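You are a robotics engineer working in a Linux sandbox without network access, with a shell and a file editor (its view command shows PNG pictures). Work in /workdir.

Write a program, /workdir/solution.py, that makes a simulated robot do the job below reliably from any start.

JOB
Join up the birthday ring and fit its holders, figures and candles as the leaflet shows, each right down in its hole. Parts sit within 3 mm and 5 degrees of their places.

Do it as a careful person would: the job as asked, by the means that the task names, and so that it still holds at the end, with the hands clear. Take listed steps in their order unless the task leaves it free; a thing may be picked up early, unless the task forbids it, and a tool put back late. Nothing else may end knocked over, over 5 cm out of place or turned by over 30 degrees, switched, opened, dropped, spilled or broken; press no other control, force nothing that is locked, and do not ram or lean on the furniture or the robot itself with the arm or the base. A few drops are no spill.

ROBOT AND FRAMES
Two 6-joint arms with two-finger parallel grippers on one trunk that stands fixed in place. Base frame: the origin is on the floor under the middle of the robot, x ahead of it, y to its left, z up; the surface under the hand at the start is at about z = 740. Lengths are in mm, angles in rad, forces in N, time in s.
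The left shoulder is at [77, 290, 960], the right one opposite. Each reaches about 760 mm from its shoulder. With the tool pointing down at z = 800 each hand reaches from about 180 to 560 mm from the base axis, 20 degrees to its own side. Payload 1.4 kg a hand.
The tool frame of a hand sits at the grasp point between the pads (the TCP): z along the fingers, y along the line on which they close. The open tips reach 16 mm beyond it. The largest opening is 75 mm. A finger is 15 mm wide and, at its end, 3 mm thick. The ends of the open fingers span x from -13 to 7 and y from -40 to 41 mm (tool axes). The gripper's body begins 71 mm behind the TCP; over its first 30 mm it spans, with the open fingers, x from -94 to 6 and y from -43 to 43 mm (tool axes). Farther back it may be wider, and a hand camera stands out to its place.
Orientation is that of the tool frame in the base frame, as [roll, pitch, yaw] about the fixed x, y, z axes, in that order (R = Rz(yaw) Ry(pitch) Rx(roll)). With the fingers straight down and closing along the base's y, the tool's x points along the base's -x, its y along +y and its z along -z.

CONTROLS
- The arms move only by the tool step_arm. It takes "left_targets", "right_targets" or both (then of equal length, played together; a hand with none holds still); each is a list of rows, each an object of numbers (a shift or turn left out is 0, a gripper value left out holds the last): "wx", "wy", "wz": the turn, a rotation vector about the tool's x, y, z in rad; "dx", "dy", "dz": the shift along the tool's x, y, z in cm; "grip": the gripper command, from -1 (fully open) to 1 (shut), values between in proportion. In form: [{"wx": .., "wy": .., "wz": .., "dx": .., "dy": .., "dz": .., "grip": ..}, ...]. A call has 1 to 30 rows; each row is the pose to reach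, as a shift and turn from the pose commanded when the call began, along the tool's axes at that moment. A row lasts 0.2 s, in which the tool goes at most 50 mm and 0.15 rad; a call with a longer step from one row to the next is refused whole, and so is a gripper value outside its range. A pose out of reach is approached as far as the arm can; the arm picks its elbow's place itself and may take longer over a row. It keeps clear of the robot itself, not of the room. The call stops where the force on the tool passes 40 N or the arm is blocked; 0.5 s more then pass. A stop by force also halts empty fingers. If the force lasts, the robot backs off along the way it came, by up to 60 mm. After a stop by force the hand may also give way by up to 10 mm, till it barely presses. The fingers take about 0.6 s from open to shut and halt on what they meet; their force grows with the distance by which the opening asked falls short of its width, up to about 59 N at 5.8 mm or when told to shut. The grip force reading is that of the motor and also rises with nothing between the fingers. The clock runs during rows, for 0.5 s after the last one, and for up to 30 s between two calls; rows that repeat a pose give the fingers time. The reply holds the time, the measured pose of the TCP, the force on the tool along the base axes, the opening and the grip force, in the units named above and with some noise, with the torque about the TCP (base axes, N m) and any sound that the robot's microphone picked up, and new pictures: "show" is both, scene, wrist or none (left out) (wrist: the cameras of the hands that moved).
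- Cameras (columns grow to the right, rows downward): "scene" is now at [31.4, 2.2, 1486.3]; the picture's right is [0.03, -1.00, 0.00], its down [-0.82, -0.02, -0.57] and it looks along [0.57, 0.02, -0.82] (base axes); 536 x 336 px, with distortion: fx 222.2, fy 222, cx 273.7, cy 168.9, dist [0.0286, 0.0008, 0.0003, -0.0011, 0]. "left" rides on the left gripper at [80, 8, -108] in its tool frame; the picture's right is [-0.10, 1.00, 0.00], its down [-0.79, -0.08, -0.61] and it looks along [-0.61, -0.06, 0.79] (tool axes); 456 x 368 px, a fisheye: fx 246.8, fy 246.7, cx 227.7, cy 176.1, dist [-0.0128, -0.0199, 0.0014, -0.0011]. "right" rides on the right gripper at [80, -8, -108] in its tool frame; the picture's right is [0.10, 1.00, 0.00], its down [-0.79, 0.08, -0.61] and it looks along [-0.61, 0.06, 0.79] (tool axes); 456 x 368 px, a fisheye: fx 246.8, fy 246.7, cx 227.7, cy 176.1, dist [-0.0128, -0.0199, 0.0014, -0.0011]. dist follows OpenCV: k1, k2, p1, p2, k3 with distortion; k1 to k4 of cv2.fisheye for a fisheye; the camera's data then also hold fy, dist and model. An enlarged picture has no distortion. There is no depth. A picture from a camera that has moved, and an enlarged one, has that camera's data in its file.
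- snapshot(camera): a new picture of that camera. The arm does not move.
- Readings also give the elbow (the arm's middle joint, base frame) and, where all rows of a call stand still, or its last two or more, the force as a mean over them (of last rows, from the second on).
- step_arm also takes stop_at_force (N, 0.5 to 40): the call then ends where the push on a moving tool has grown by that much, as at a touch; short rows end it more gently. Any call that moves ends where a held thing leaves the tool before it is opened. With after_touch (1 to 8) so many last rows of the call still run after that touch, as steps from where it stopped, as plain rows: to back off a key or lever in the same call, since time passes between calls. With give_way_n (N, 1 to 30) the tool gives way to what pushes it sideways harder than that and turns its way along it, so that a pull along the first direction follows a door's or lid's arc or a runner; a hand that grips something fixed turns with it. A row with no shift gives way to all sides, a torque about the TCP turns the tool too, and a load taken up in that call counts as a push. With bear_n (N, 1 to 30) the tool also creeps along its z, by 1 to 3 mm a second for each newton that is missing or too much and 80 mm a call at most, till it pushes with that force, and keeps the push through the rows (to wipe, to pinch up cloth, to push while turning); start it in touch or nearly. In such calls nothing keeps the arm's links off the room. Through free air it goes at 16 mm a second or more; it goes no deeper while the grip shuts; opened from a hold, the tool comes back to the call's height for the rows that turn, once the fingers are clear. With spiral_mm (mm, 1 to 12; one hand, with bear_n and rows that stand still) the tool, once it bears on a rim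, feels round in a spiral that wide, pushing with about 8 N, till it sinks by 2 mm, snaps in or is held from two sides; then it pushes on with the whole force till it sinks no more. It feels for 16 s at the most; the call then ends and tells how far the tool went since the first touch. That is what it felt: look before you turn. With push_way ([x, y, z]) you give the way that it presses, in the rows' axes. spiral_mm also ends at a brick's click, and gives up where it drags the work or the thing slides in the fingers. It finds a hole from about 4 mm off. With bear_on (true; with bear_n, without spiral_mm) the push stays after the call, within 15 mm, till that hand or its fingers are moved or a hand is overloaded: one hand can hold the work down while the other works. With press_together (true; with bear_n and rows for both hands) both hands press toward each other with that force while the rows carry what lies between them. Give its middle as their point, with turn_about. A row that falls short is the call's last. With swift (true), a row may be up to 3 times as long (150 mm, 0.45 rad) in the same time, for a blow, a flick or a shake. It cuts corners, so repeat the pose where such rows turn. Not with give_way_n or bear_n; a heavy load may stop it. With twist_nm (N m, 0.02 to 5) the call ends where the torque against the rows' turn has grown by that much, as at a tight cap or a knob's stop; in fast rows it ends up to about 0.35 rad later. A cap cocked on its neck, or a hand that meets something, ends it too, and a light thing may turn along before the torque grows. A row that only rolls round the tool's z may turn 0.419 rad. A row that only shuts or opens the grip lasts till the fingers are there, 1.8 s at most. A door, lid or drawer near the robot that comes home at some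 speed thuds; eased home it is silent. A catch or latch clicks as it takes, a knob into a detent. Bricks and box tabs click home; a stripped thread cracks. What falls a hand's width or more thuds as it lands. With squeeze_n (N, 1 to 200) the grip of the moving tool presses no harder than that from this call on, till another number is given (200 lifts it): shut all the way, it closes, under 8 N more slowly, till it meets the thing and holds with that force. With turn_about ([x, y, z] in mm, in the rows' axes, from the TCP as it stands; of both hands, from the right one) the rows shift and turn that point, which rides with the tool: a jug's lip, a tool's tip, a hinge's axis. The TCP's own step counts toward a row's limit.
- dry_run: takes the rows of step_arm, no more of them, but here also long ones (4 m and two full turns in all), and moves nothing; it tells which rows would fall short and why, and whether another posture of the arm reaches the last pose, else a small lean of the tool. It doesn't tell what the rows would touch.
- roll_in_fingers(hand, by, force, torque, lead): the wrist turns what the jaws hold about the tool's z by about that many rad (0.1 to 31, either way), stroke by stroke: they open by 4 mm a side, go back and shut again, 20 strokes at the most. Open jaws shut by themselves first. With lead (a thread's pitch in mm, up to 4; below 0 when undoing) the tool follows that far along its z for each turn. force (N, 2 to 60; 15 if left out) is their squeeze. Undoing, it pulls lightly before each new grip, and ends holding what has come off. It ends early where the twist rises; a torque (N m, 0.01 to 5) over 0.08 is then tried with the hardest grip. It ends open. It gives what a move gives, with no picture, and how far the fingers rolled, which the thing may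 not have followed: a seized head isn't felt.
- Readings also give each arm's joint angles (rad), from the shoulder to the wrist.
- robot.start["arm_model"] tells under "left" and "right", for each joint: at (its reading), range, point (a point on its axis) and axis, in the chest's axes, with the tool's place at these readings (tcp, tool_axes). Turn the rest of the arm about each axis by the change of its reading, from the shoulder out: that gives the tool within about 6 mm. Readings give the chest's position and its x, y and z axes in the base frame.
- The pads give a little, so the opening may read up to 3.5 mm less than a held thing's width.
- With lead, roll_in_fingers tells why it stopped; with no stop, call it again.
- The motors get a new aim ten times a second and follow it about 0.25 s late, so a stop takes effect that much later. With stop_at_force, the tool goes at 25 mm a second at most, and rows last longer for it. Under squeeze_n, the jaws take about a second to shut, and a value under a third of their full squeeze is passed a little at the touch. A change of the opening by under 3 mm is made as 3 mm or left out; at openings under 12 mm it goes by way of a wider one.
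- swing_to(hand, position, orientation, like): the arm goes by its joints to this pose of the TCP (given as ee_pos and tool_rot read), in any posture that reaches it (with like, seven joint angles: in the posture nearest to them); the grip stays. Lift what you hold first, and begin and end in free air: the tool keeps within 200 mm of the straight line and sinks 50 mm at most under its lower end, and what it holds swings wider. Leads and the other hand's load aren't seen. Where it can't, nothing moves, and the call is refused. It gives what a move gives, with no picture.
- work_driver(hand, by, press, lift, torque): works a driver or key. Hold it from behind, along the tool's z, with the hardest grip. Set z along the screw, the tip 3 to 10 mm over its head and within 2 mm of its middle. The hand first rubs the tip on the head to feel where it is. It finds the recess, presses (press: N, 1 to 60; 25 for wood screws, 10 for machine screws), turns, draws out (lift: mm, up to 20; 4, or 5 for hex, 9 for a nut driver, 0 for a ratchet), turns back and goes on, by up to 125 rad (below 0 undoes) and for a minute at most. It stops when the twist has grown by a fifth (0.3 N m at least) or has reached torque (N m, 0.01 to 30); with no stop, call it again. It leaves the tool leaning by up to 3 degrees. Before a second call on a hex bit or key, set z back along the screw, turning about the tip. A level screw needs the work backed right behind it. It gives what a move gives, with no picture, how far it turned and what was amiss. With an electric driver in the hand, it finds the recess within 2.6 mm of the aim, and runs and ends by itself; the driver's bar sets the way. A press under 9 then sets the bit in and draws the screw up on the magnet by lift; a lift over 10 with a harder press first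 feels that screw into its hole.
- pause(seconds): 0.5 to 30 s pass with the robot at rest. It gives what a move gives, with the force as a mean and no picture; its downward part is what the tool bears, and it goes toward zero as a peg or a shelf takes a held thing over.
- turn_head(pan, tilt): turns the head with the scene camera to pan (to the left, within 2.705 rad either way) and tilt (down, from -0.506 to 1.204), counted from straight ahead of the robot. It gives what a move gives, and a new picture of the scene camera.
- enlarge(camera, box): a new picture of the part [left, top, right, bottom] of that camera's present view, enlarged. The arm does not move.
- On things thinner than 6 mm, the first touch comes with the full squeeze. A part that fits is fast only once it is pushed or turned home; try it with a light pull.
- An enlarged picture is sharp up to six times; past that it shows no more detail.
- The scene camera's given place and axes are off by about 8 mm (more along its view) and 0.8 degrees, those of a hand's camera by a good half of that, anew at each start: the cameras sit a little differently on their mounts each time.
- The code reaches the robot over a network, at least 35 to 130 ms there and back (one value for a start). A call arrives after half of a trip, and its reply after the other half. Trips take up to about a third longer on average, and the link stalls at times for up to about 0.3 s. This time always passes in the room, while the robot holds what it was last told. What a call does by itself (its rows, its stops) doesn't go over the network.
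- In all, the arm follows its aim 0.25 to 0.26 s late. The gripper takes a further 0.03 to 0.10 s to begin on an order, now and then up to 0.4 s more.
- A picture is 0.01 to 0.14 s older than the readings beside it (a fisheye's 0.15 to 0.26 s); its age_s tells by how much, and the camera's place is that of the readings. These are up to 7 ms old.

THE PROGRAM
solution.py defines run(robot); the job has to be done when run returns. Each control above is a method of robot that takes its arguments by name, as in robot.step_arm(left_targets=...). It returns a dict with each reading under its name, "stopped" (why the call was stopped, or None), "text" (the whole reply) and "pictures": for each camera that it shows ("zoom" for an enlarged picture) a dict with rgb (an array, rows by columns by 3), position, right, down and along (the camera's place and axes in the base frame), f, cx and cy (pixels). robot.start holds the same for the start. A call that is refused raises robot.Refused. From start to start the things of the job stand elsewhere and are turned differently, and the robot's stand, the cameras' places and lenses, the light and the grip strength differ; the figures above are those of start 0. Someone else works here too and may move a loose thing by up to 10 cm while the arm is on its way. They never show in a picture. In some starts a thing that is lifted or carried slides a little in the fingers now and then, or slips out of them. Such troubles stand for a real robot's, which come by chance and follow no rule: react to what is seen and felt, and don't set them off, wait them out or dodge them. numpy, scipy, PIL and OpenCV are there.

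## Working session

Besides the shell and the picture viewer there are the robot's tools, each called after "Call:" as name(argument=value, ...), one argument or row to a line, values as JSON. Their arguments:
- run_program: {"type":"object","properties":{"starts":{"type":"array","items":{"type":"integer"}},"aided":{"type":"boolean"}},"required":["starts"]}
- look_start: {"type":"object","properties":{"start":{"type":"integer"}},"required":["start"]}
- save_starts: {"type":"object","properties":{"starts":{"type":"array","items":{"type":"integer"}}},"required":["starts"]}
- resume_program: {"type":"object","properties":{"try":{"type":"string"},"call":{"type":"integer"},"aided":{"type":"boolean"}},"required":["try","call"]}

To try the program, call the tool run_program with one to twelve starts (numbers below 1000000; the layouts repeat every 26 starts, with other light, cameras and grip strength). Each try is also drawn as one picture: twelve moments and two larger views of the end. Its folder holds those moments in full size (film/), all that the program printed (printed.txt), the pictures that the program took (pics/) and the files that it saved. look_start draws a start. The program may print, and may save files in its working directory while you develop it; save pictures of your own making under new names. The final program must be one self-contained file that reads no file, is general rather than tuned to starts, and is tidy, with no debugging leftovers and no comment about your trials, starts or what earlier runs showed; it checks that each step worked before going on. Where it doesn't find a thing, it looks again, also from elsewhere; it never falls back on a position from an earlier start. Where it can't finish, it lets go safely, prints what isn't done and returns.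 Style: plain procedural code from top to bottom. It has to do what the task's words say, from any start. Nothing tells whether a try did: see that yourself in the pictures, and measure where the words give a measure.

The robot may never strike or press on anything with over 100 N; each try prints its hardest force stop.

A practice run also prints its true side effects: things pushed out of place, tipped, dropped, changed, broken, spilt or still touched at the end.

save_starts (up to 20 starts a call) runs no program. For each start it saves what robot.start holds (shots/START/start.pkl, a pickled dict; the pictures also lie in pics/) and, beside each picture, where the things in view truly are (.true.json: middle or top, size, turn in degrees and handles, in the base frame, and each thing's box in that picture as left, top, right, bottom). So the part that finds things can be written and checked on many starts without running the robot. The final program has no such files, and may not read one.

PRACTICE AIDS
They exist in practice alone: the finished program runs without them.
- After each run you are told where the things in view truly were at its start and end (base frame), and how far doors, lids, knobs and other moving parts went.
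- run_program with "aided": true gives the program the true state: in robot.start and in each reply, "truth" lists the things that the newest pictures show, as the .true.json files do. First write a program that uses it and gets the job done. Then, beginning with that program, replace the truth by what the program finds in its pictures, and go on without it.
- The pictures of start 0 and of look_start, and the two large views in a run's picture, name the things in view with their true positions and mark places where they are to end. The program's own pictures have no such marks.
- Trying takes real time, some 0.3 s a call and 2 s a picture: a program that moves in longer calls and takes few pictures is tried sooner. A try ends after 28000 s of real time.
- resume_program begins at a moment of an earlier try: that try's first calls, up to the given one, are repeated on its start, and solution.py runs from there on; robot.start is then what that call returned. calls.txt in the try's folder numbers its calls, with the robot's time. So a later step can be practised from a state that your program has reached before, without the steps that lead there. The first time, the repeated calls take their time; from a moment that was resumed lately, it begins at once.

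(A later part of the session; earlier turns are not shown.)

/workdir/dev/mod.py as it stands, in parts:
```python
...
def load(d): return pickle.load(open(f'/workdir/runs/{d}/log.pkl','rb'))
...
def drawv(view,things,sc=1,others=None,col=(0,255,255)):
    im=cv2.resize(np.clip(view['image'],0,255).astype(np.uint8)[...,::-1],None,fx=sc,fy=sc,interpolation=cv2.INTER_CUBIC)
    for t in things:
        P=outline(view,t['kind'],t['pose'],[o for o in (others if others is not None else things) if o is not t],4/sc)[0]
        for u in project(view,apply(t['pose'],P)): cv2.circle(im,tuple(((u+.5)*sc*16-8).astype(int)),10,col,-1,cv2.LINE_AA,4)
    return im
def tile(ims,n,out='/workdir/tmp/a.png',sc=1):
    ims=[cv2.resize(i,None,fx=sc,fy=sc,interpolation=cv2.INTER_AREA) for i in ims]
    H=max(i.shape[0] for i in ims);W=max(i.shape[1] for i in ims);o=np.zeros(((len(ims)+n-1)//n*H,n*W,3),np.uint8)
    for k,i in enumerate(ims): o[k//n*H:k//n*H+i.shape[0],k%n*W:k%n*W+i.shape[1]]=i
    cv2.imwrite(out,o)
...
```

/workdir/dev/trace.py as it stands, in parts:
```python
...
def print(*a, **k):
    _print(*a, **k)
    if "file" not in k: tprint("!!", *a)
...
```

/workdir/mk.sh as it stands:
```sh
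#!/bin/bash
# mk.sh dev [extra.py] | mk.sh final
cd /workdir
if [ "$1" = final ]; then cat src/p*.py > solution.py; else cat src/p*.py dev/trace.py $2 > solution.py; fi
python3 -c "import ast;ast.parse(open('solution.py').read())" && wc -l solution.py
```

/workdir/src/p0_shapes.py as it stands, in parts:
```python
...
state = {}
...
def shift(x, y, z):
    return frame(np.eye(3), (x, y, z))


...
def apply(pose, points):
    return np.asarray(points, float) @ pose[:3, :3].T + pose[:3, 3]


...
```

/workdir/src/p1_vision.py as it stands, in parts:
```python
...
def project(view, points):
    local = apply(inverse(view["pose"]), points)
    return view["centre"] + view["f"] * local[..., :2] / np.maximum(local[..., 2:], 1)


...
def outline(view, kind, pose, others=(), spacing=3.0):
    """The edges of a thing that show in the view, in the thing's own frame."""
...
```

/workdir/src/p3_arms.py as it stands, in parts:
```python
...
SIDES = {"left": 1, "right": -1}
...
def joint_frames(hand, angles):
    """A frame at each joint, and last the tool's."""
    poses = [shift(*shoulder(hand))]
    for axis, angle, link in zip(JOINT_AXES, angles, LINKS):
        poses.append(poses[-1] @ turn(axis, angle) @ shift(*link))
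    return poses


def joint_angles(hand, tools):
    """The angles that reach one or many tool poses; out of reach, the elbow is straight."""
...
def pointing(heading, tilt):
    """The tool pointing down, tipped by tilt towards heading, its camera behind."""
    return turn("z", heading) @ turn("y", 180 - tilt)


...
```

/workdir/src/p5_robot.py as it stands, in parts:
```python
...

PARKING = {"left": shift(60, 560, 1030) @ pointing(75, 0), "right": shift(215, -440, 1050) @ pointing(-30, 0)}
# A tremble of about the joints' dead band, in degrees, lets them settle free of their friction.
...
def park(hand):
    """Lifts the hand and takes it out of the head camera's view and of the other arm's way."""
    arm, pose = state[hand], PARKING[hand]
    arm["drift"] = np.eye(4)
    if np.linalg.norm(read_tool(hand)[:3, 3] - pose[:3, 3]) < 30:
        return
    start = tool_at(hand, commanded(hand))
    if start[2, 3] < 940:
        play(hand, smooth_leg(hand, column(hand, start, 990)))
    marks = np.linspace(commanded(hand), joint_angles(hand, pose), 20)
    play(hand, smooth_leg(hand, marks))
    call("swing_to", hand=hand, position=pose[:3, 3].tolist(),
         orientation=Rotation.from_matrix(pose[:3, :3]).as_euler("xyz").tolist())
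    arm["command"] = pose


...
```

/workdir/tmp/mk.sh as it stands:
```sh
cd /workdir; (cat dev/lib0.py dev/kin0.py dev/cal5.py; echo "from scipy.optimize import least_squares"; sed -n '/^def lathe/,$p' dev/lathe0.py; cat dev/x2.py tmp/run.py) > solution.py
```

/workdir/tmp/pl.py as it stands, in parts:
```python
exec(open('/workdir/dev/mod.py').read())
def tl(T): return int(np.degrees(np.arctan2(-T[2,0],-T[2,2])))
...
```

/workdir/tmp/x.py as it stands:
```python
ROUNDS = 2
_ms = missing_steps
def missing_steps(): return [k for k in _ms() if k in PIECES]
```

```bash
cd /workdir; python3 - <<'E'
import pickle
L=pickle.load(open('/workdir/runs/013_start1/trace.pkl','rb'))[0]
for n,name,k,r in L: print(n,name,k,[r.get(x) for x in('left_ee_pos','left_tool_rot','right_ee_pos','right_tool_rot','right_joint angles')])
E
```

```text
1 snapshot {'camera': 'left'} [None, None, None, None, None]
2 snapshot {'camera': 'right'} [None, None, None, None, None]
3 step_arm {} [[62.0, 563.9, 1028.1], [3.138, 0.005, -1.837], [334.5, -207.2, 968.6], [3.135, -0.005, -3.14], [0.279, 0.232, 0.0, 1.611, 1.302, 1.562, 0.278]]
4 swing_to {'hand': 'left', 'position': [60.0, 560.0, 1030.0], 'orientation': [3.1415926535897927, 0.0, -1.8325957145940461]} [[60.2, 562.8, 1029.2], [3.138, 0.004, -1.836], [334.5, -207.3, 968.6], [3.135, -0.005, -3.14], [0.279, 0.232, 0.0, 1.611, 1.302, 1.562, 0.278]]
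5 step_arm {} [[60.3, 562.4, 1029.3], [3.139, 0.004, -1.836], [252.5, -415.8, 1033.8], [-3.136, 0.009, 2.7], [-0.522, -0.002, 0.0, 1.613, 1.524, 1.576, -0.08]]
6 step_arm {} [[60.3, 562.4, 1029.3], [3.139, 0.004, -1.836], [252.1, -416.3, 1034.1], [-3.137, 0.009, 2.704], [-0.524, -0.003, 0.0, 1.613, 1.525, 1.576, -0.086]]
```

```bash
cd /workdir; python3 - <<'E'
p='/workdir/src/p5_robot.py';s=open(p).read()
s=s.replace('''PARKING = {"left": shift(60, 560, 1030) @ pointing(75, 0), "right": shift(215, -440, 1050) @ pointing(-30, 0)}''','''PARKING = {"left": (88, -3, 93, 80, 0, 0), "right": (-42, -3, 93, 80, 0, 0)}''')
s=s.replace("arm, pose = state[hand], PARKING[hand]","arm, pose = state[hand], joint_frames(hand, PARKING[hand])[-1]")
s=s.replace("joint_angles(hand, pose), 20)","PARKING[hand], 20)")
open(p,'w').write(s)
exec(open('/workdir/dev/mod.py').read())
for h in SIDES: print(joint_frames(h,PARKING[h])[-1][:3,3])
E
./mk.sh dev tmp/x.py
cat > tmp/vw.py <<'E'
# vw.py RUN ncols scale n1 n2 ... : hand views (by call number) with fits drawn
exec(open('/workdir/dev/mod.py').read())
def views(run): 
    V=pickle.load(open(f'/workdir/runs/{run}/trace.pkl','rb'))[1]
    for v in V: v['image']=cv2.imdecode(v['jpg'],1).astype(np.float32)
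    return V
if __name__=='__main__':
    V=views(sys.argv[1]);ims=[];want=[]
    for a in sys.argv[4:]: want+=list(range(int(a.split('-')[0]),int(a.split('-')[-1])+1))
    for v in V:
        if v['n'] not in want: continue
        if v['tag']=='head': im=drawv(v,v['things'])
        else:
            im=np.ascontiguousarray(np.clip(v['image'],0,255).astype(np.uint8)[...,::-1])
            for f in v['fits']:
                w=dict(v,pose=f['cam'],gripper=f['gripper']);P=outline(w,f['kind'],f['pose'],f['others'],5)[0]
                for u in project(w,apply(f['pose'],P)): cv2.circle(im,tuple((u*16).astype(int)),10,(0,255,0) if f['found']>.55 else (0,0,255),-1,cv2.LINE_AA,4)
        cv2.putText(im,f"#{v['n']} "+' '.join('%s %.2f'%(f['kind'][:3],f['found']) for f in v.get('fits',[])[:4]),(3,14),0,.45,(255,255,255),1);ims.append(im)
    tile(ims,int(sys.argv[2]),sc=float(sys.argv[3]))
E
```

```text
[  68.71  549.42 1039.4 ]
[ 245.47 -467.   1039.4 ]
1766 solution.py
```

Call:
run_program(
  starts=[1],
)

```text
start 1: the program ran to its end; ended at 234 s after 128 calls; force stops 0; side effects: none; picture: runs/014_start1/film.png
truly, at the start (base frame, mm): blue ring piece middle [427.0, 141.0, 758.0], turned -90.0 degrees; orange ring piece middle [523.0, 467.0, 758.0], turned -24.0 degrees; pink ring piece middle [307.0, 489.0, 758.0], turned -51.0 degrees; candle holder middle [347.0, -68.0, 760.0], turned 65.0 degrees; birthday candle middle [483.0, -24.0, 792.0], turned -90.0 degrees; candle holder middle [320.0, -119.0, 760.0], turned -16.0 degrees; birthday candle middle [483.0, -64.0, 792.0], turned -90.0 degrees; candle holder middle [324.0, -240.0, 760.0], turned 167.0 degrees; birthday candle middle [483.0, -104.0, 792.0], turned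 -90.0 degrees; candle holder middle [265.0, -50.0, 760.0], turned -90.0 degrees; birthday candle middle [484.0, -144.0, 792.0], turned -90.0 degrees; candle holder middle [265.0, -125.0, 760.0], turned -90.0 degrees; birthday candle middle [484.0, -184.0, 792.0], turned -90.0 degrees; candle holder middle [264.0, -180.0, 760.0], turned 67.0 degrees; birthday candle middle [484.0, -224.0, 792.0], turned -90.0 degrees; toadstool figure middle [440.0, -134.0, 777.0], turned -17.0 degrees
truly, at the end (base frame, mm): blue ring piece middle [428.0, 141.0, 758.0], turned -90.0 degrees; orange ring piece middle [322.0, 202.0, 758.0], turned 30.0 degrees; pink ring piece middle [322.0, 80.0, 758.0], turned 150.0 degrees; candle holder middle [347.0, -68.0, 760.0], turned 65.0 degrees; candle holder middle [320.0, -119.0, 760.0], turned -16.0 degrees; birthday candle middle [483.0, -64.0, 792.0], turned -90.0 degrees; candle holder middle [324.0, -240.0, 760.0], turned 167.0 degrees; birthday candle middle [483.0, -104.0, 792.0], turned -90.0 degrees; candle holder middle [265.0, -50.0, 760.0], turned -90.0 degrees; birthday candle middle [484.0, -144.0, 792.0], turned -90.0 degrees; candle holder middle [265.0, -125.0, 760.0], turned -90.0 degrees; birthday candle middle [484.0, -184.0, 792.0], turned -90.0 degrees; candle holder middle [264.0, -180.0, 760.0], turned 67.0 degrees; birthday candle middle [484.0, -224.0, 792.0], turned -90.0 degrees; toadstool figure middle [440.0, -134.0, 777.0], turned -17.0 degrees; fir figure middle [421.0, -232.0, 784.0], turned 167.0 degrees
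Taking stock again: the orange did not go into its place
The ring is complete.
t 234.2 calls 128
```

```bash
cd /workdir; cut -c1-170 runs/014_start1/trace.txt | awk 'NR<=3 || /mount|CAL/ || NR>45' | head -150
```

```text
  10.0 SURVEY 20 missing ['orange', 'pink'] [('ora', 483, 402, 747, 0), ('pin', 242, 444, 748, 0), ('toa', 428, -137, 748, 0), ('fir', 408, -234, 749, 0), ('pea', 397, -5
  45.8   travel to [341. -52. 900.] err [-0.  -0.5  0.5]
  45.8 mount left 0.93 [-0.1   0.21  0.12 -0.84 -3.13 -1.51]
  51.9 mount left 0.98 [-0.11  0.24  0.2  -0.98 -2.94 -1.32]
  58.9 mount left 0.98 [-0.11  0.24  0.2  -0.98 -2.94 -1.32]
  58.9 CAL left 27 [-0.6  -0.83 -0.04  0.03 -0.6   1.93  0.07  0.24  0.66  1.27 -3.81 -2.37  0.95]
  78.6 PLACE #36 orange [345. 139. 748.] tilt 5
  86.5   travel to [299. 216. 805.] err [-1.3  0.9 -2. ]
  86.5    #39 see blue f=267 found 0.93 d [-0.2  0.   0.1  2.4 -1.   1.1] sd [0.3 0.2 0.4 0.7 0.5 0.6]
  86.5    #39 see orange f=267 found 0.92 d [0.1 0.  1.  1.8 1.9 1.2] sd [0.1 0.1 0.1 0.1 0.1 0.2]
  86.5   offset beside 6.16 above 35.49 [-3.7  5.1 35.5 -2.   2.9 35.4] tilt 0.8 chord 6.84
  89.9   ease [  3.5  -2.9 -12.8] err [-1.4  1.2 -2.2] F [0.8, 0.5, -2.1]
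  89.9    #41 see blue f=267 found 0.94 d [ 0.  -0.1  0.2  0.6 -0.  -0.3] sd [0.3 0.2 0.5 0.8 0.6 0.6]
  89.9    #41 see orange f=267 found 0.92 d [ 0.  0.  0.  0.  0. -0.] sd [0.1 0.1 0.1 0.1 0.1 0.2]
  89.9   offset beside 2.75 above 21.55 [-1.7  2.3 20.9 -1.7  2.3 21.5] tilt 0.4 chord 3.85
  93.0   ease [ 1.6 -1.4  1.8] err [-1.4  1.  -2.4] F [0.7, 0.9, -1.5]
  93.0    #43 see blue f=267 found 0.92 d [ 0.1 -0.  -0.  -0.2 -0.3 -0.1] sd [0.4 0.2 0.5 0.8 0.6 0.7]
  93.0    #43 see orange f=267 found 0.93 d [-0. -0. -0. -0. -0.  0.] sd [0.1 0.1 0.1 0.1 0.1 0.2]
  93.0   offset beside 2.65 above 20.94 [-1.3  2.4 20.4 -0.9  1.9 20.9] tilt 0.3 chord 2.90
  96.1   ease [ 1.2 -1.4  2.5] err [-2.1  1.1 -1.4] F [-0.6, 0.5, -1.9]
  96.1    #45 see blue f=267 found 0.92 d [-0.1 -0.1 -0.2  0.4 -0.3 -0.4] sd [0.4 0.2 0.5 0.8 0.6 0.7]
  96.1    #45 see orange f=267 found 0.92 d [-0.  0. -0. -0.  0.  0.] sd [0.1 0.1 0.1 0.1 0.1 0.2]
  96.1   offset beside 3.49 above 22.05 [-2.9  2.2 21.6 -2.6  1.7 22. ] tilt 0.4 chord 4.48
  99.2   ease [ 2.7 -1.2  0.8] err [-1.5  1.5 -1.6] F [0.2, -0.1, -1.2]
  99.2    #47 see blue f=267 found 0.93 d [-0.   0.1  0.2  0.   0.3  0.3] sd [0.4 0.2 0.5 0.8 0.6 0.7]
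  99.2    #47 see orange f=267 found 0.92 d [-0. -0. -0.  0. -0.  0.] sd [0.1 0.1 0.1 0.1 0.1 0.2]
  99.2   offset beside 2.54 above 21.11 [-1.1  1.9 21.  -1.4  2.3 21.1] tilt 0.2 chord 3.47
 102.2   ease [ 1.4 -1.3  1.9] err [-1.4  0.9 -1.3] F [0.5, -1.1, -0.5]
 102.2    #49 see blue f=267 found 0.93 d [ 0.1  0.   0.1 -0.1  0.2  0. ] sd [0.4 0.2 0.5 0.8 0.6 0.7]
 102.2    #49 see orange f=267 found 0.93 d [ 0. -0.  0.  0.  0. -0.] sd [0.1 0.1 0.1 0.1 0.1 0.2]
 102.2   offset beside 1.88 above 21.70 [-1.3  1.5 21.1 -1.2  1.4 21.7] tilt 0.3 chord 3.06
 105.3   ease [ 1.1 -0.8  1.4] err [-1.7  1.1 -1.8] F [0.2, 0.4, -0.3]
 105.3    #51 see blue f=267 found 0.94 d [ 0.   0.  -0.2 -0.5 -0.3 -0.2] sd [0.3 0.2 0.5 0.8 0.6 0.6]
 105.3    #51 see orange f=267 found 0.92 d [ 0.  0. -0. -0. -0.  0.] sd [0.1 0.1 0.1 0.1 0.1 0.2]
 105.3   offset beside 2.54 above 21.06 [-1.5  2.2 20.9 -1.4  2.1 21. ] tilt 0.4 chord 3.48
 108.7   ease [ 1.4 -1.3  1.7] err [-1.1  0.5 -1.7] F [1.1, 0.8, -1.8]
 108.7    #53 see blue f=267 found 0.93 d [ 0.  -0.   0.1  0.4 -0.1  0.2] sd [0.4 0.2 0.5 0.8 0.6 0.7]
 108.7    #53 see orange f=267 found 0.93 d [-0.  0.  0.  0.  0. -0.] sd [0.1 0.1 0.1 0.1 0.1 0.2]
 108.7   offset beside 2.31 above 21.09 [-1.2  1.3 20.7 -1.6  1.8 21.1] tilt 0.4 chord 3.51
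 111.7   ease [ 1.4 -0.7  1.9] err [-1.7  0.6 -1.6] F [0.1, 0.2, -1.5]
 111.7 !! Taking stock again: the orange did not go into its place
 119.3 SURVEY 20 missing ['orange', 'pink'] [('ora', 150, 543, 1014, 3), ('can', 471, -126, 748, 0), ('fig', 396, -127, 748, 0), ('pin', 242, 444, 748, 0), ('toa', 426, -
 119.3 PLACE #72 orange [345. 139. 748.] tilt 5
 135.1   travel to [298. 215. 803.] err [-1.   0.6 -1.5]
 135.1    #74 see blue f=267 found 0.92 d [-0.2 -0.1 -0.   0.9 -1.4 -0.9] sd [0.3 0.2 0.4 0.6 0.5 0.5]
 135.1    #74 see orange f=267 found 0.93 d [ 0.   0.1  0.1  0.2  0.1 -0.1] sd [0.1 0.1 0.1 0.1 0.1 0.2]
 135.1   offset beside 3.20 above 35.78 [-1.7  2.8 35.3 -1.3  2.3 35.8] tilt 0.4 chord 6.06
 138.6   ease [  1.7  -1.8 -12.8] err [-1.7  1.2 -1.6] F [0.5, -0.4, -1.5]
 138.6    #76 see blue f=267 found 0.92 d [-0.  -0.2  0.1  0.9 -0.2 -0.3] sd [0.4 0.2 0.5 0.8 0.6 0.6]
 138.6    #76 see orange f=267 found 0.91 d [-0. -0. -0. -0. -0.  0.] sd [0.1 0.1 0.1 0.1 0.1 0.2]
 138.6   offset beside 3.11 above 21.61 [-2.4  2.2 21.2 -2.4  2.1 21.6] tilt 0.6 chord 4.45
 141.6   ease [ 2.3 -1.5  1.1] err [-1.8  1.5 -1.5] F [-0.3, -0.1, -1.5]
 141.6    #78 see blue f=267 found 0.92 d [0.  0.1 0.2 0.5 0.7 0.3] sd [0.3 0.2 0.5 0.8 0.6 0.6]
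 141.6    #78 see orange f=267 found 0.93 d [ 0.  0. -0. -0. -0. -0.] sd [0.1 0.1 0.1 0.1 0.1 0.2]
 141.6   offset beside 2.61 above 21.10 [-1.8  1.3 20.9 -2.1  1.7 21.1] tilt 0.2 chord 3.93
 144.7   ease [ 2.  -1.   1.9] err [-1.3  0.8 -2. ] F [0.3, -0.4, -1.0]
 144.7    #80 see blue f=267 found 0.93 d [ 0.   0.   0.  -0.4 -0.3 -0. ] sd [0.3 0.2 0.5 0.8 0.6 0.6]
 144.7    #80 see orange f=267 found 0.94 d [-0.  0. -0. -0. -0.  0.] sd [0.1 0.1 0.1 0.1 0.1 0.2]
 144.7   offset beside 2.11 above 21.39 [-1.   1.9 21.  -1.   1.9 21.4] tilt 0.3 chord 3.05
 147.9   ease [ 0.9 -1.1  2. ] err [-1.8  0.7 -2.1] F [0.7, -0.3, -1.1]
 147.9    #82 see blue f=267 found 0.92 d [-0.   0.  -0.   0.1  0.2 -0. ] sd [0.3 0.2 0.5 0.8 0.6 0.6]
 147.9    #82 see orange f=267 found 0.93 d [ 0.  0. -0. -0. -0. -0.] sd [0.1 0.1 0.1 0.1 0.1 0.2]
 147.9   offset beside 2.29 above 21.10 [-1.9  1.4 20.6 -1.9  1.4 21.1] tilt 0.4 chord 3.65
 151.0   ease [ 2.  -0.5  2.1] err [-0.8  1.  -1.7] F [0.1, 0.2, -0.3]
 151.0    #84 see blue f=267 found 0.94 d [ 0.  -0.  -0.  -0.2 -0.2 -0.2] sd [0.3 0.2 0.5 0.8 0.6 0.7]
 151.0    #84 see orange f=267 found 0.93 d [ 0. -0.  0.  0.  0. -0.] sd [0.1 0.1 0.1 0.1 0.1 0.2]
 151.0   offset beside 2.19 above 21.74 [-0.8  2.1 21.6 -0.5  1.8 21.7] tilt 0.2 chord 2.61
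 154.1   ease [ 0.7 -1.2  1.5] err [-1.   0.9 -1.9] F [-0.3, -0.3, -0.2]
 154.1    #86 see blue f=267 found 0.93 d [-0.  -0.  -0.1  0.  -0.4  0.2] sd [0.4 0.2 0.5 0.8 0.6 0.6]
 154.1    #86 see orange f=267 found 0.92 d [-0.   0.  -0.  -0.  -0.   0.1] sd [0.1 0.1 0.1 0.1 0.1 0.2]
 154.1   offset beside 2.16 above 21.70 [-1.2  1.9 21.2 -1.1  1.8 21.7] tilt 0.3 chord 3.14
 157.2   ease [ 1.  -1.3  2. ] err [-1.1  1.1 -2.1] F [0.7, -0.6, -0.9]
 157.2    #88 see blue f=267 found 0.92 d [-0.   0.   0.1  0.3  0.9  0. ] sd [0.3 0.2 0.5 0.8 0.6 0.7]
 157.2    #88 see orange f=267 found 0.93 d [ 0.  -0.   0.   0.   0.  -0.1] sd [0.1 0.1 0.1 0.1 0.1 0.2]
 157.2   offset beside 1.70 above 21.00 [-1.6  0.7 21.  -1.5  0.5 21. ] tilt 0.3 chord 2.91
 160.8   ease [ 1.3 -0.2 -6.9] err [-1.8  0.7 -1.5] F [0.5, 0.6, -0.7]
 160.8    #90 see blue f=267 found 0.92 d [ 0.1  0.1 -0.1 -0.1  0.4  0.4] sd [0.4 0.2 0.5 0.8 0.7 0.6]
 160.8    #90 see orange f=267 found 0.93 d [-0. -0. -0. -0. -0.  0.] sd [0.1 0.1 0.1 0.1 0.1 0.2]
 160.8   offset beside 1.78 above 11.92 [-1.6  1.  11.4 -1.4  0.8 11.9] tilt 0.3 chord 2.08
 164.9   ease [  1.9  -0.3 -13.4] err [-0.6  0.1  2.5] F [-0.6, 0.7, 4.5]
 164.9    #92 see blue f=267 found 0.94 d [-0.2  0.4 -0.6 -2.9  0.7  1.8] sd [0.3 0.1 0.5 0.5 0.6 0.4]
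 164.9    #92 see orange f=267 found 0.94 d [-0.2  0.1 -0.  -0.1 -0.1  0.1] sd [0.1 0.1 0.1 0.1 0.1 0.2]
 164.9   offset beside 2.05 above -0.54 [ 1.4 -0.  -0.5  1.9 -0.7 -0.7] tilt 0.1 chord -2.05
 167.9   ease [-1.4  1.1 -0.7] err [ 1.  -0.5  1. ] F [1.2, 0.1, 1.4]
 167.9    #94 see blue f=267 found 0.95 d [ 0.1 -0.2  0.2  1.5  0.  -0.9] sd [0.3 0.1 0.4 0.5 0.6 0.3]
 167.9    #94 see orange f=267 found 0.93 d [-0.1 -0.  -0.  -0.  -0.   0.2] sd [0.1 0.1 0.1 0.1 0.1 0.2]
 167.9   offset beside 0.45 above 1.09 [-0.2  0.2  0.6 -0.3  0.4  1.1] tilt 0.5 chord 0.34
 173.2   ease [ 0.2  0.1 29.6] err [-0.   0.4 -0.2] F [0.5, -0.2, -0.7]
 173.2    #98 see blue f=267 found 0.92 d [ 0.5 -0.1  0.9 -0.4 -0.9 -0.4] sd [0.2 0.1 0.3 0.4 0.4 0.3]
 173.2    #98 see orange f=267 found 0.96 d [ 0.3  0.6 -0.3  0.3  1.2 -1. ] sd [0.2 0.2 0.1 0.1 0.1 0.3]
 173.2   placed; done: True off [2.78 1.19] lean 0.4
 173.2 PICK #98 pink left [242. 444. 748.] tilt 5 cost 2.5 
 182.1   travel to [312. 500. 797.] err [ 0.1 -0.6 -0.3]
 182.1    #101 see pink f=349 found 0.90 d [ 0.1 -0.3 -0.2 -0.2  1.2 -0.4] sd [0.1 0.2 0.  0.1 0.1 0.3]
 185.4   ease [ -0.2   1.4 -26.9] err [ 0.4 -0.3 -0. ] F [0.0, -0.4, -0.1]
 185.4    #103 see pink f=304 found 0.89 d [ 0.  -0.   0.1 -0.5  0.5  0.2] sd [0.1 0.2 0.  0.1 0.1 0.2]
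 188.4   ease [-1.   0.9  0.3] err [-0.3 -0.5  0.2] F [0.3, 0.0, 0.2]
 188.4    #105 see pink f=305 found 0.90 d [ 0.   0.  -0.2  0.5 -0.6  0.2] sd [0.1 0.2 0.  0.1 0.1 0.2]
 194.1   ease [ 1.2 -0.5 23.8] err [-1.  -1.2 -2. ] F [0.0, 0.0, -1.2]
 194.1   picked, width 48.0
 194.1 PLACE #107 pink [345. 139. 748.] tilt 5
 204.7   travel to [301.  60. 805.] err [-1.2  1.1 -2.4]
 204.7    #110 see blue f=267 found 0.93 d [-0.1 -0.1 -0.4  1.1  0.4 -2.1] sd [0.4 0.2 0.4 0.8 0.5 0.7]
 204.7    #110 see orange f=267 found 0.83 d [-0.1 -0.1  0.2 -1.  -1.  -0.2] sd [0.3 0.5 0.1 0.3 0.2 0.5]
 204.7    #110 see pink f=267 found 0.89 d [ 0.2 -0.2 -1.3 -0.4 -0.5  0.2] sd [0.2 0.1 0.1 0.1 0.1 0.3]
 204.7   offset beside 3.64 above 34.68 [-2.9  0.6 34.7 -3.7 -1.1 34. ] tilt 0.3 chord 1.55
 208.5   ease [  3.   -0.4 -11.4] err [-1.9  0.4 -2.6] F [0.3, -0.6, -0.7]
 208.5    #112 see blue f=267 found 0.94 d [-0.  -0.2 -0.1  0.4  0.  -0.1] sd [0.4 0.2 0.5 0.8 0.6 0.7]
 208.5    #112 see orange f=267 found 0.83 d [ 0.1  0.  -0.1 -0.4  0.3 -0.3] sd [0.4 0.5 0.1 0.4 0.3 0.5]
 208.5    #112 see pink f=267 found 0.88 d [ 0.   0.2 -0.1  0.1 -0.1  0.1] sd [0.2 0.1 0.1 0.1 0.1 0.3]
 208.5   offset beside 2.14 above 21.77 [-2.2 -0.1 21.8 -2.3 -0.2 19.9] tilt 0.7 chord 2.17
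 211.6   ease [ 1.7 -0.1  2.2] err [-1.3 -0.1 -2.4] F [-0.1, 0.4, -1.0]
 211.6    #114 see blue f=267 found 0.95 d [-0.1  0.  -0.1 -0.1 -0.2 -0. ] sd [0.4 0.2 0.5 0.8 0.6 0.7]
 211.6    #114 see orange f=267 found 0.81 d [-0.4 -0.4  0.9  1.   1.  -1.4] sd [0.5 0.5 0.1 0.4 0.4 0.5]
 211.6    #114 see pink f=267 found 0.88 d [ 0.  -0.1 -0.   0.1 -0.   0. ] sd [0.2 0.1 0.1 0.1 0.1 0.3]
 211.6   offset beside 2.02 above 21.95 [-2.1  0.  21.9 -2.2 -0.1 21.3] tilt 0.4 chord 0.86
 214.8   ease [ 1.7 -0.3  1.7] err [-1.9  0.8 -2. ] F [-0.3, -0.1, -1.7]
 214.8    #116 see blue f=267 found 0.95 d [0.  0.1 0.1 0.  0.5 0.5] sd [0.4 0.2 0.5 0.7 0.6 0.7]
 214.8    #116 see orange f=267 found 0.82 d [ 0.5  0.3 -0.8 -1.1 -1.3  1.1] sd [0.5 0.5 0.1 0.4 0.4 0.5]
 214.8    #116 see pink f=267 found 0.91 d [-0.1  0.  -0.   0.  -0.  -0.1] sd [0.2 0.1 0.1 0.1 0.1 0.3]
 214.8   offset beside 2.24 above 20.80 [-1.7  0.6 20.8 -2.3 -0.6 19.9] tilt 0.3 chord 1.96
 218.0   ease [ 1.7 -0.6  3. ] err [-1.4  1.5 -2.6] F [-2.6, 2.1, -0.6]
 218.0    #118 see blue f=267 found 0.94 d [ 0.   0.1 -0.1 -0.1  0.7 -0.5] sd [0.4 0.2 0.5 0.8 0.6 0.7]
 218.0    #118 see orange f=267 found 0.85 d [ 0.3  0.2 -0.1 -0.8  0.1  0.6] sd [0.4 0.5 0.1 0.4 0.4 0.5]
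 218.0    #118 see pink f=267 found 0.90 d [-0.  0. -0.  0. -0. -0.] sd [0.2 0.1 0.1 0.1 0.1 0.3]
 218.0   offset beside 1.67 above 20.85 [-1.4  0.3 20.8 -1.7 -0.4 20. ] tilt 0.3 chord 2.65
 221.1   ease [ 1.  -0.8  2.6] err [-0.3 -0.  -1.1] F [0.3, -0.3, -1.0]
 221.1    #120 see blue f=267 found 0.96 d [-0.1 -0.1  0.   0.3 -0.7  0.3] sd [0.4 0.2 0.5 0.8 0.6 0.7]
 221.1    #120 see orange f=267 found 0.82 d [ 0.   0.1 -0.1  0.1  0.1 -0. ] sd [0.4 0.5 0.1 0.3 0.3 0.5]
 221.1    #120 see pink f=267 found 0.91 d [ 0.1 -0.3 -0.2  0.4 -0.1  0.3] sd [0.2 0.1 0.1 0.1 0.1 0.3]
 221.1   offset beside 0.96 above 21.76 [-0.6  0.3 21.7 -1.  -0.5 21.8] tilt 0.4 chord 2.79
 224.6   ease [ 0.5 -0.3 -7.4] err [-1.3  0.  -2.1] F [1.0, 0.0, -1.1]
 224.6    #122 see blue f=267 found 0.96 d [ 0.1  0.  -0.2 -0.2 -0.1  0.1] sd [0.4 0.2 0.5 0.7 0.7 0.6]
 224.6    #122 see orange f=267 found 0.84 d [-0.1  0.1  0.2  0.1 -0.1 -0.2] sd [0.5 0.4 0.1 0.2 0.4 0.5]
 224.6    #122 see pink f=267 found 0.89 d [-0.1 -0.  -0.2  0.4 -0.2 -0.1] sd [0.2 0.1 0.1 0.1 0.1 0.3]
 224.6   offset beside 1.66 above 11.90 [-1.4  0.2 11.9 -1.7 -0.4 11.4] tilt 0.2 chord 2.30
 228.8   ease [  1.1  -0.4 -13.4] err [-1.3  0.3  2.9] F [-0.3, 1.0, 1.3]
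 228.8    #124 see blue f=267 found 0.98 d [ 0.   0.1  0.  -0.9 -0.4  0.8] sd [0.4 0.2 0.5 0.6 0.7 0.5]
 228.8    #124 see orange f=267 found 0.94 d [ 0.1  0.5  0.3 -0.3 -0.4  0.4] sd [0.4 0.3 0.1 0.2 0.3 0.4]
 228.8    #124 see pink f=267 found 0.90 d [ 0.1  0.1 -0.2  0.3 -0.1  0. ] sd [0.2 0.2 0.1 0.1 0.1 0.3]
 228.8   offset beside 1.23 above 0.90 [-0.1  1.1  0.9 -0.9 -0.8  0.1] tilt 0.3 chord 1.95
 234.2   ease [ 0.  -0.1 26.6] err [-0.3  0.6  0.1] F [-0.3, 0.2, 0.0]
 234.2    #128 see blue f=267 found 0.93 d [-0.4  0.2 -0.8 -1.6  1.8  0.9] sd [0.4 0.2 0.5 0.5 0.7 0.5]
 234.2    #128 see orange f=267 found 0.96 d [-0.2 -0.1 -0.   1.6 -0.3 -0.6] sd [0.4 0.4 0.1 0.2 0.3 0.4]
 234.2    #128 see pink f=267 found 0.92 d [-0.5  0.5  0.2  1.1 -0.7 -1.6] sd [0.2 0.2 0.1 0.1 0.1 0.3]
 234.2   placed; done: True off [2.21 0.42] lean 0.7
 234.2 !! The ring is complete.
```

```bash
cd /workdir; python3 tmp/vw.py 014_start1 3 1.1 88 94 98 114 116 128
```

```text
(no output)
```

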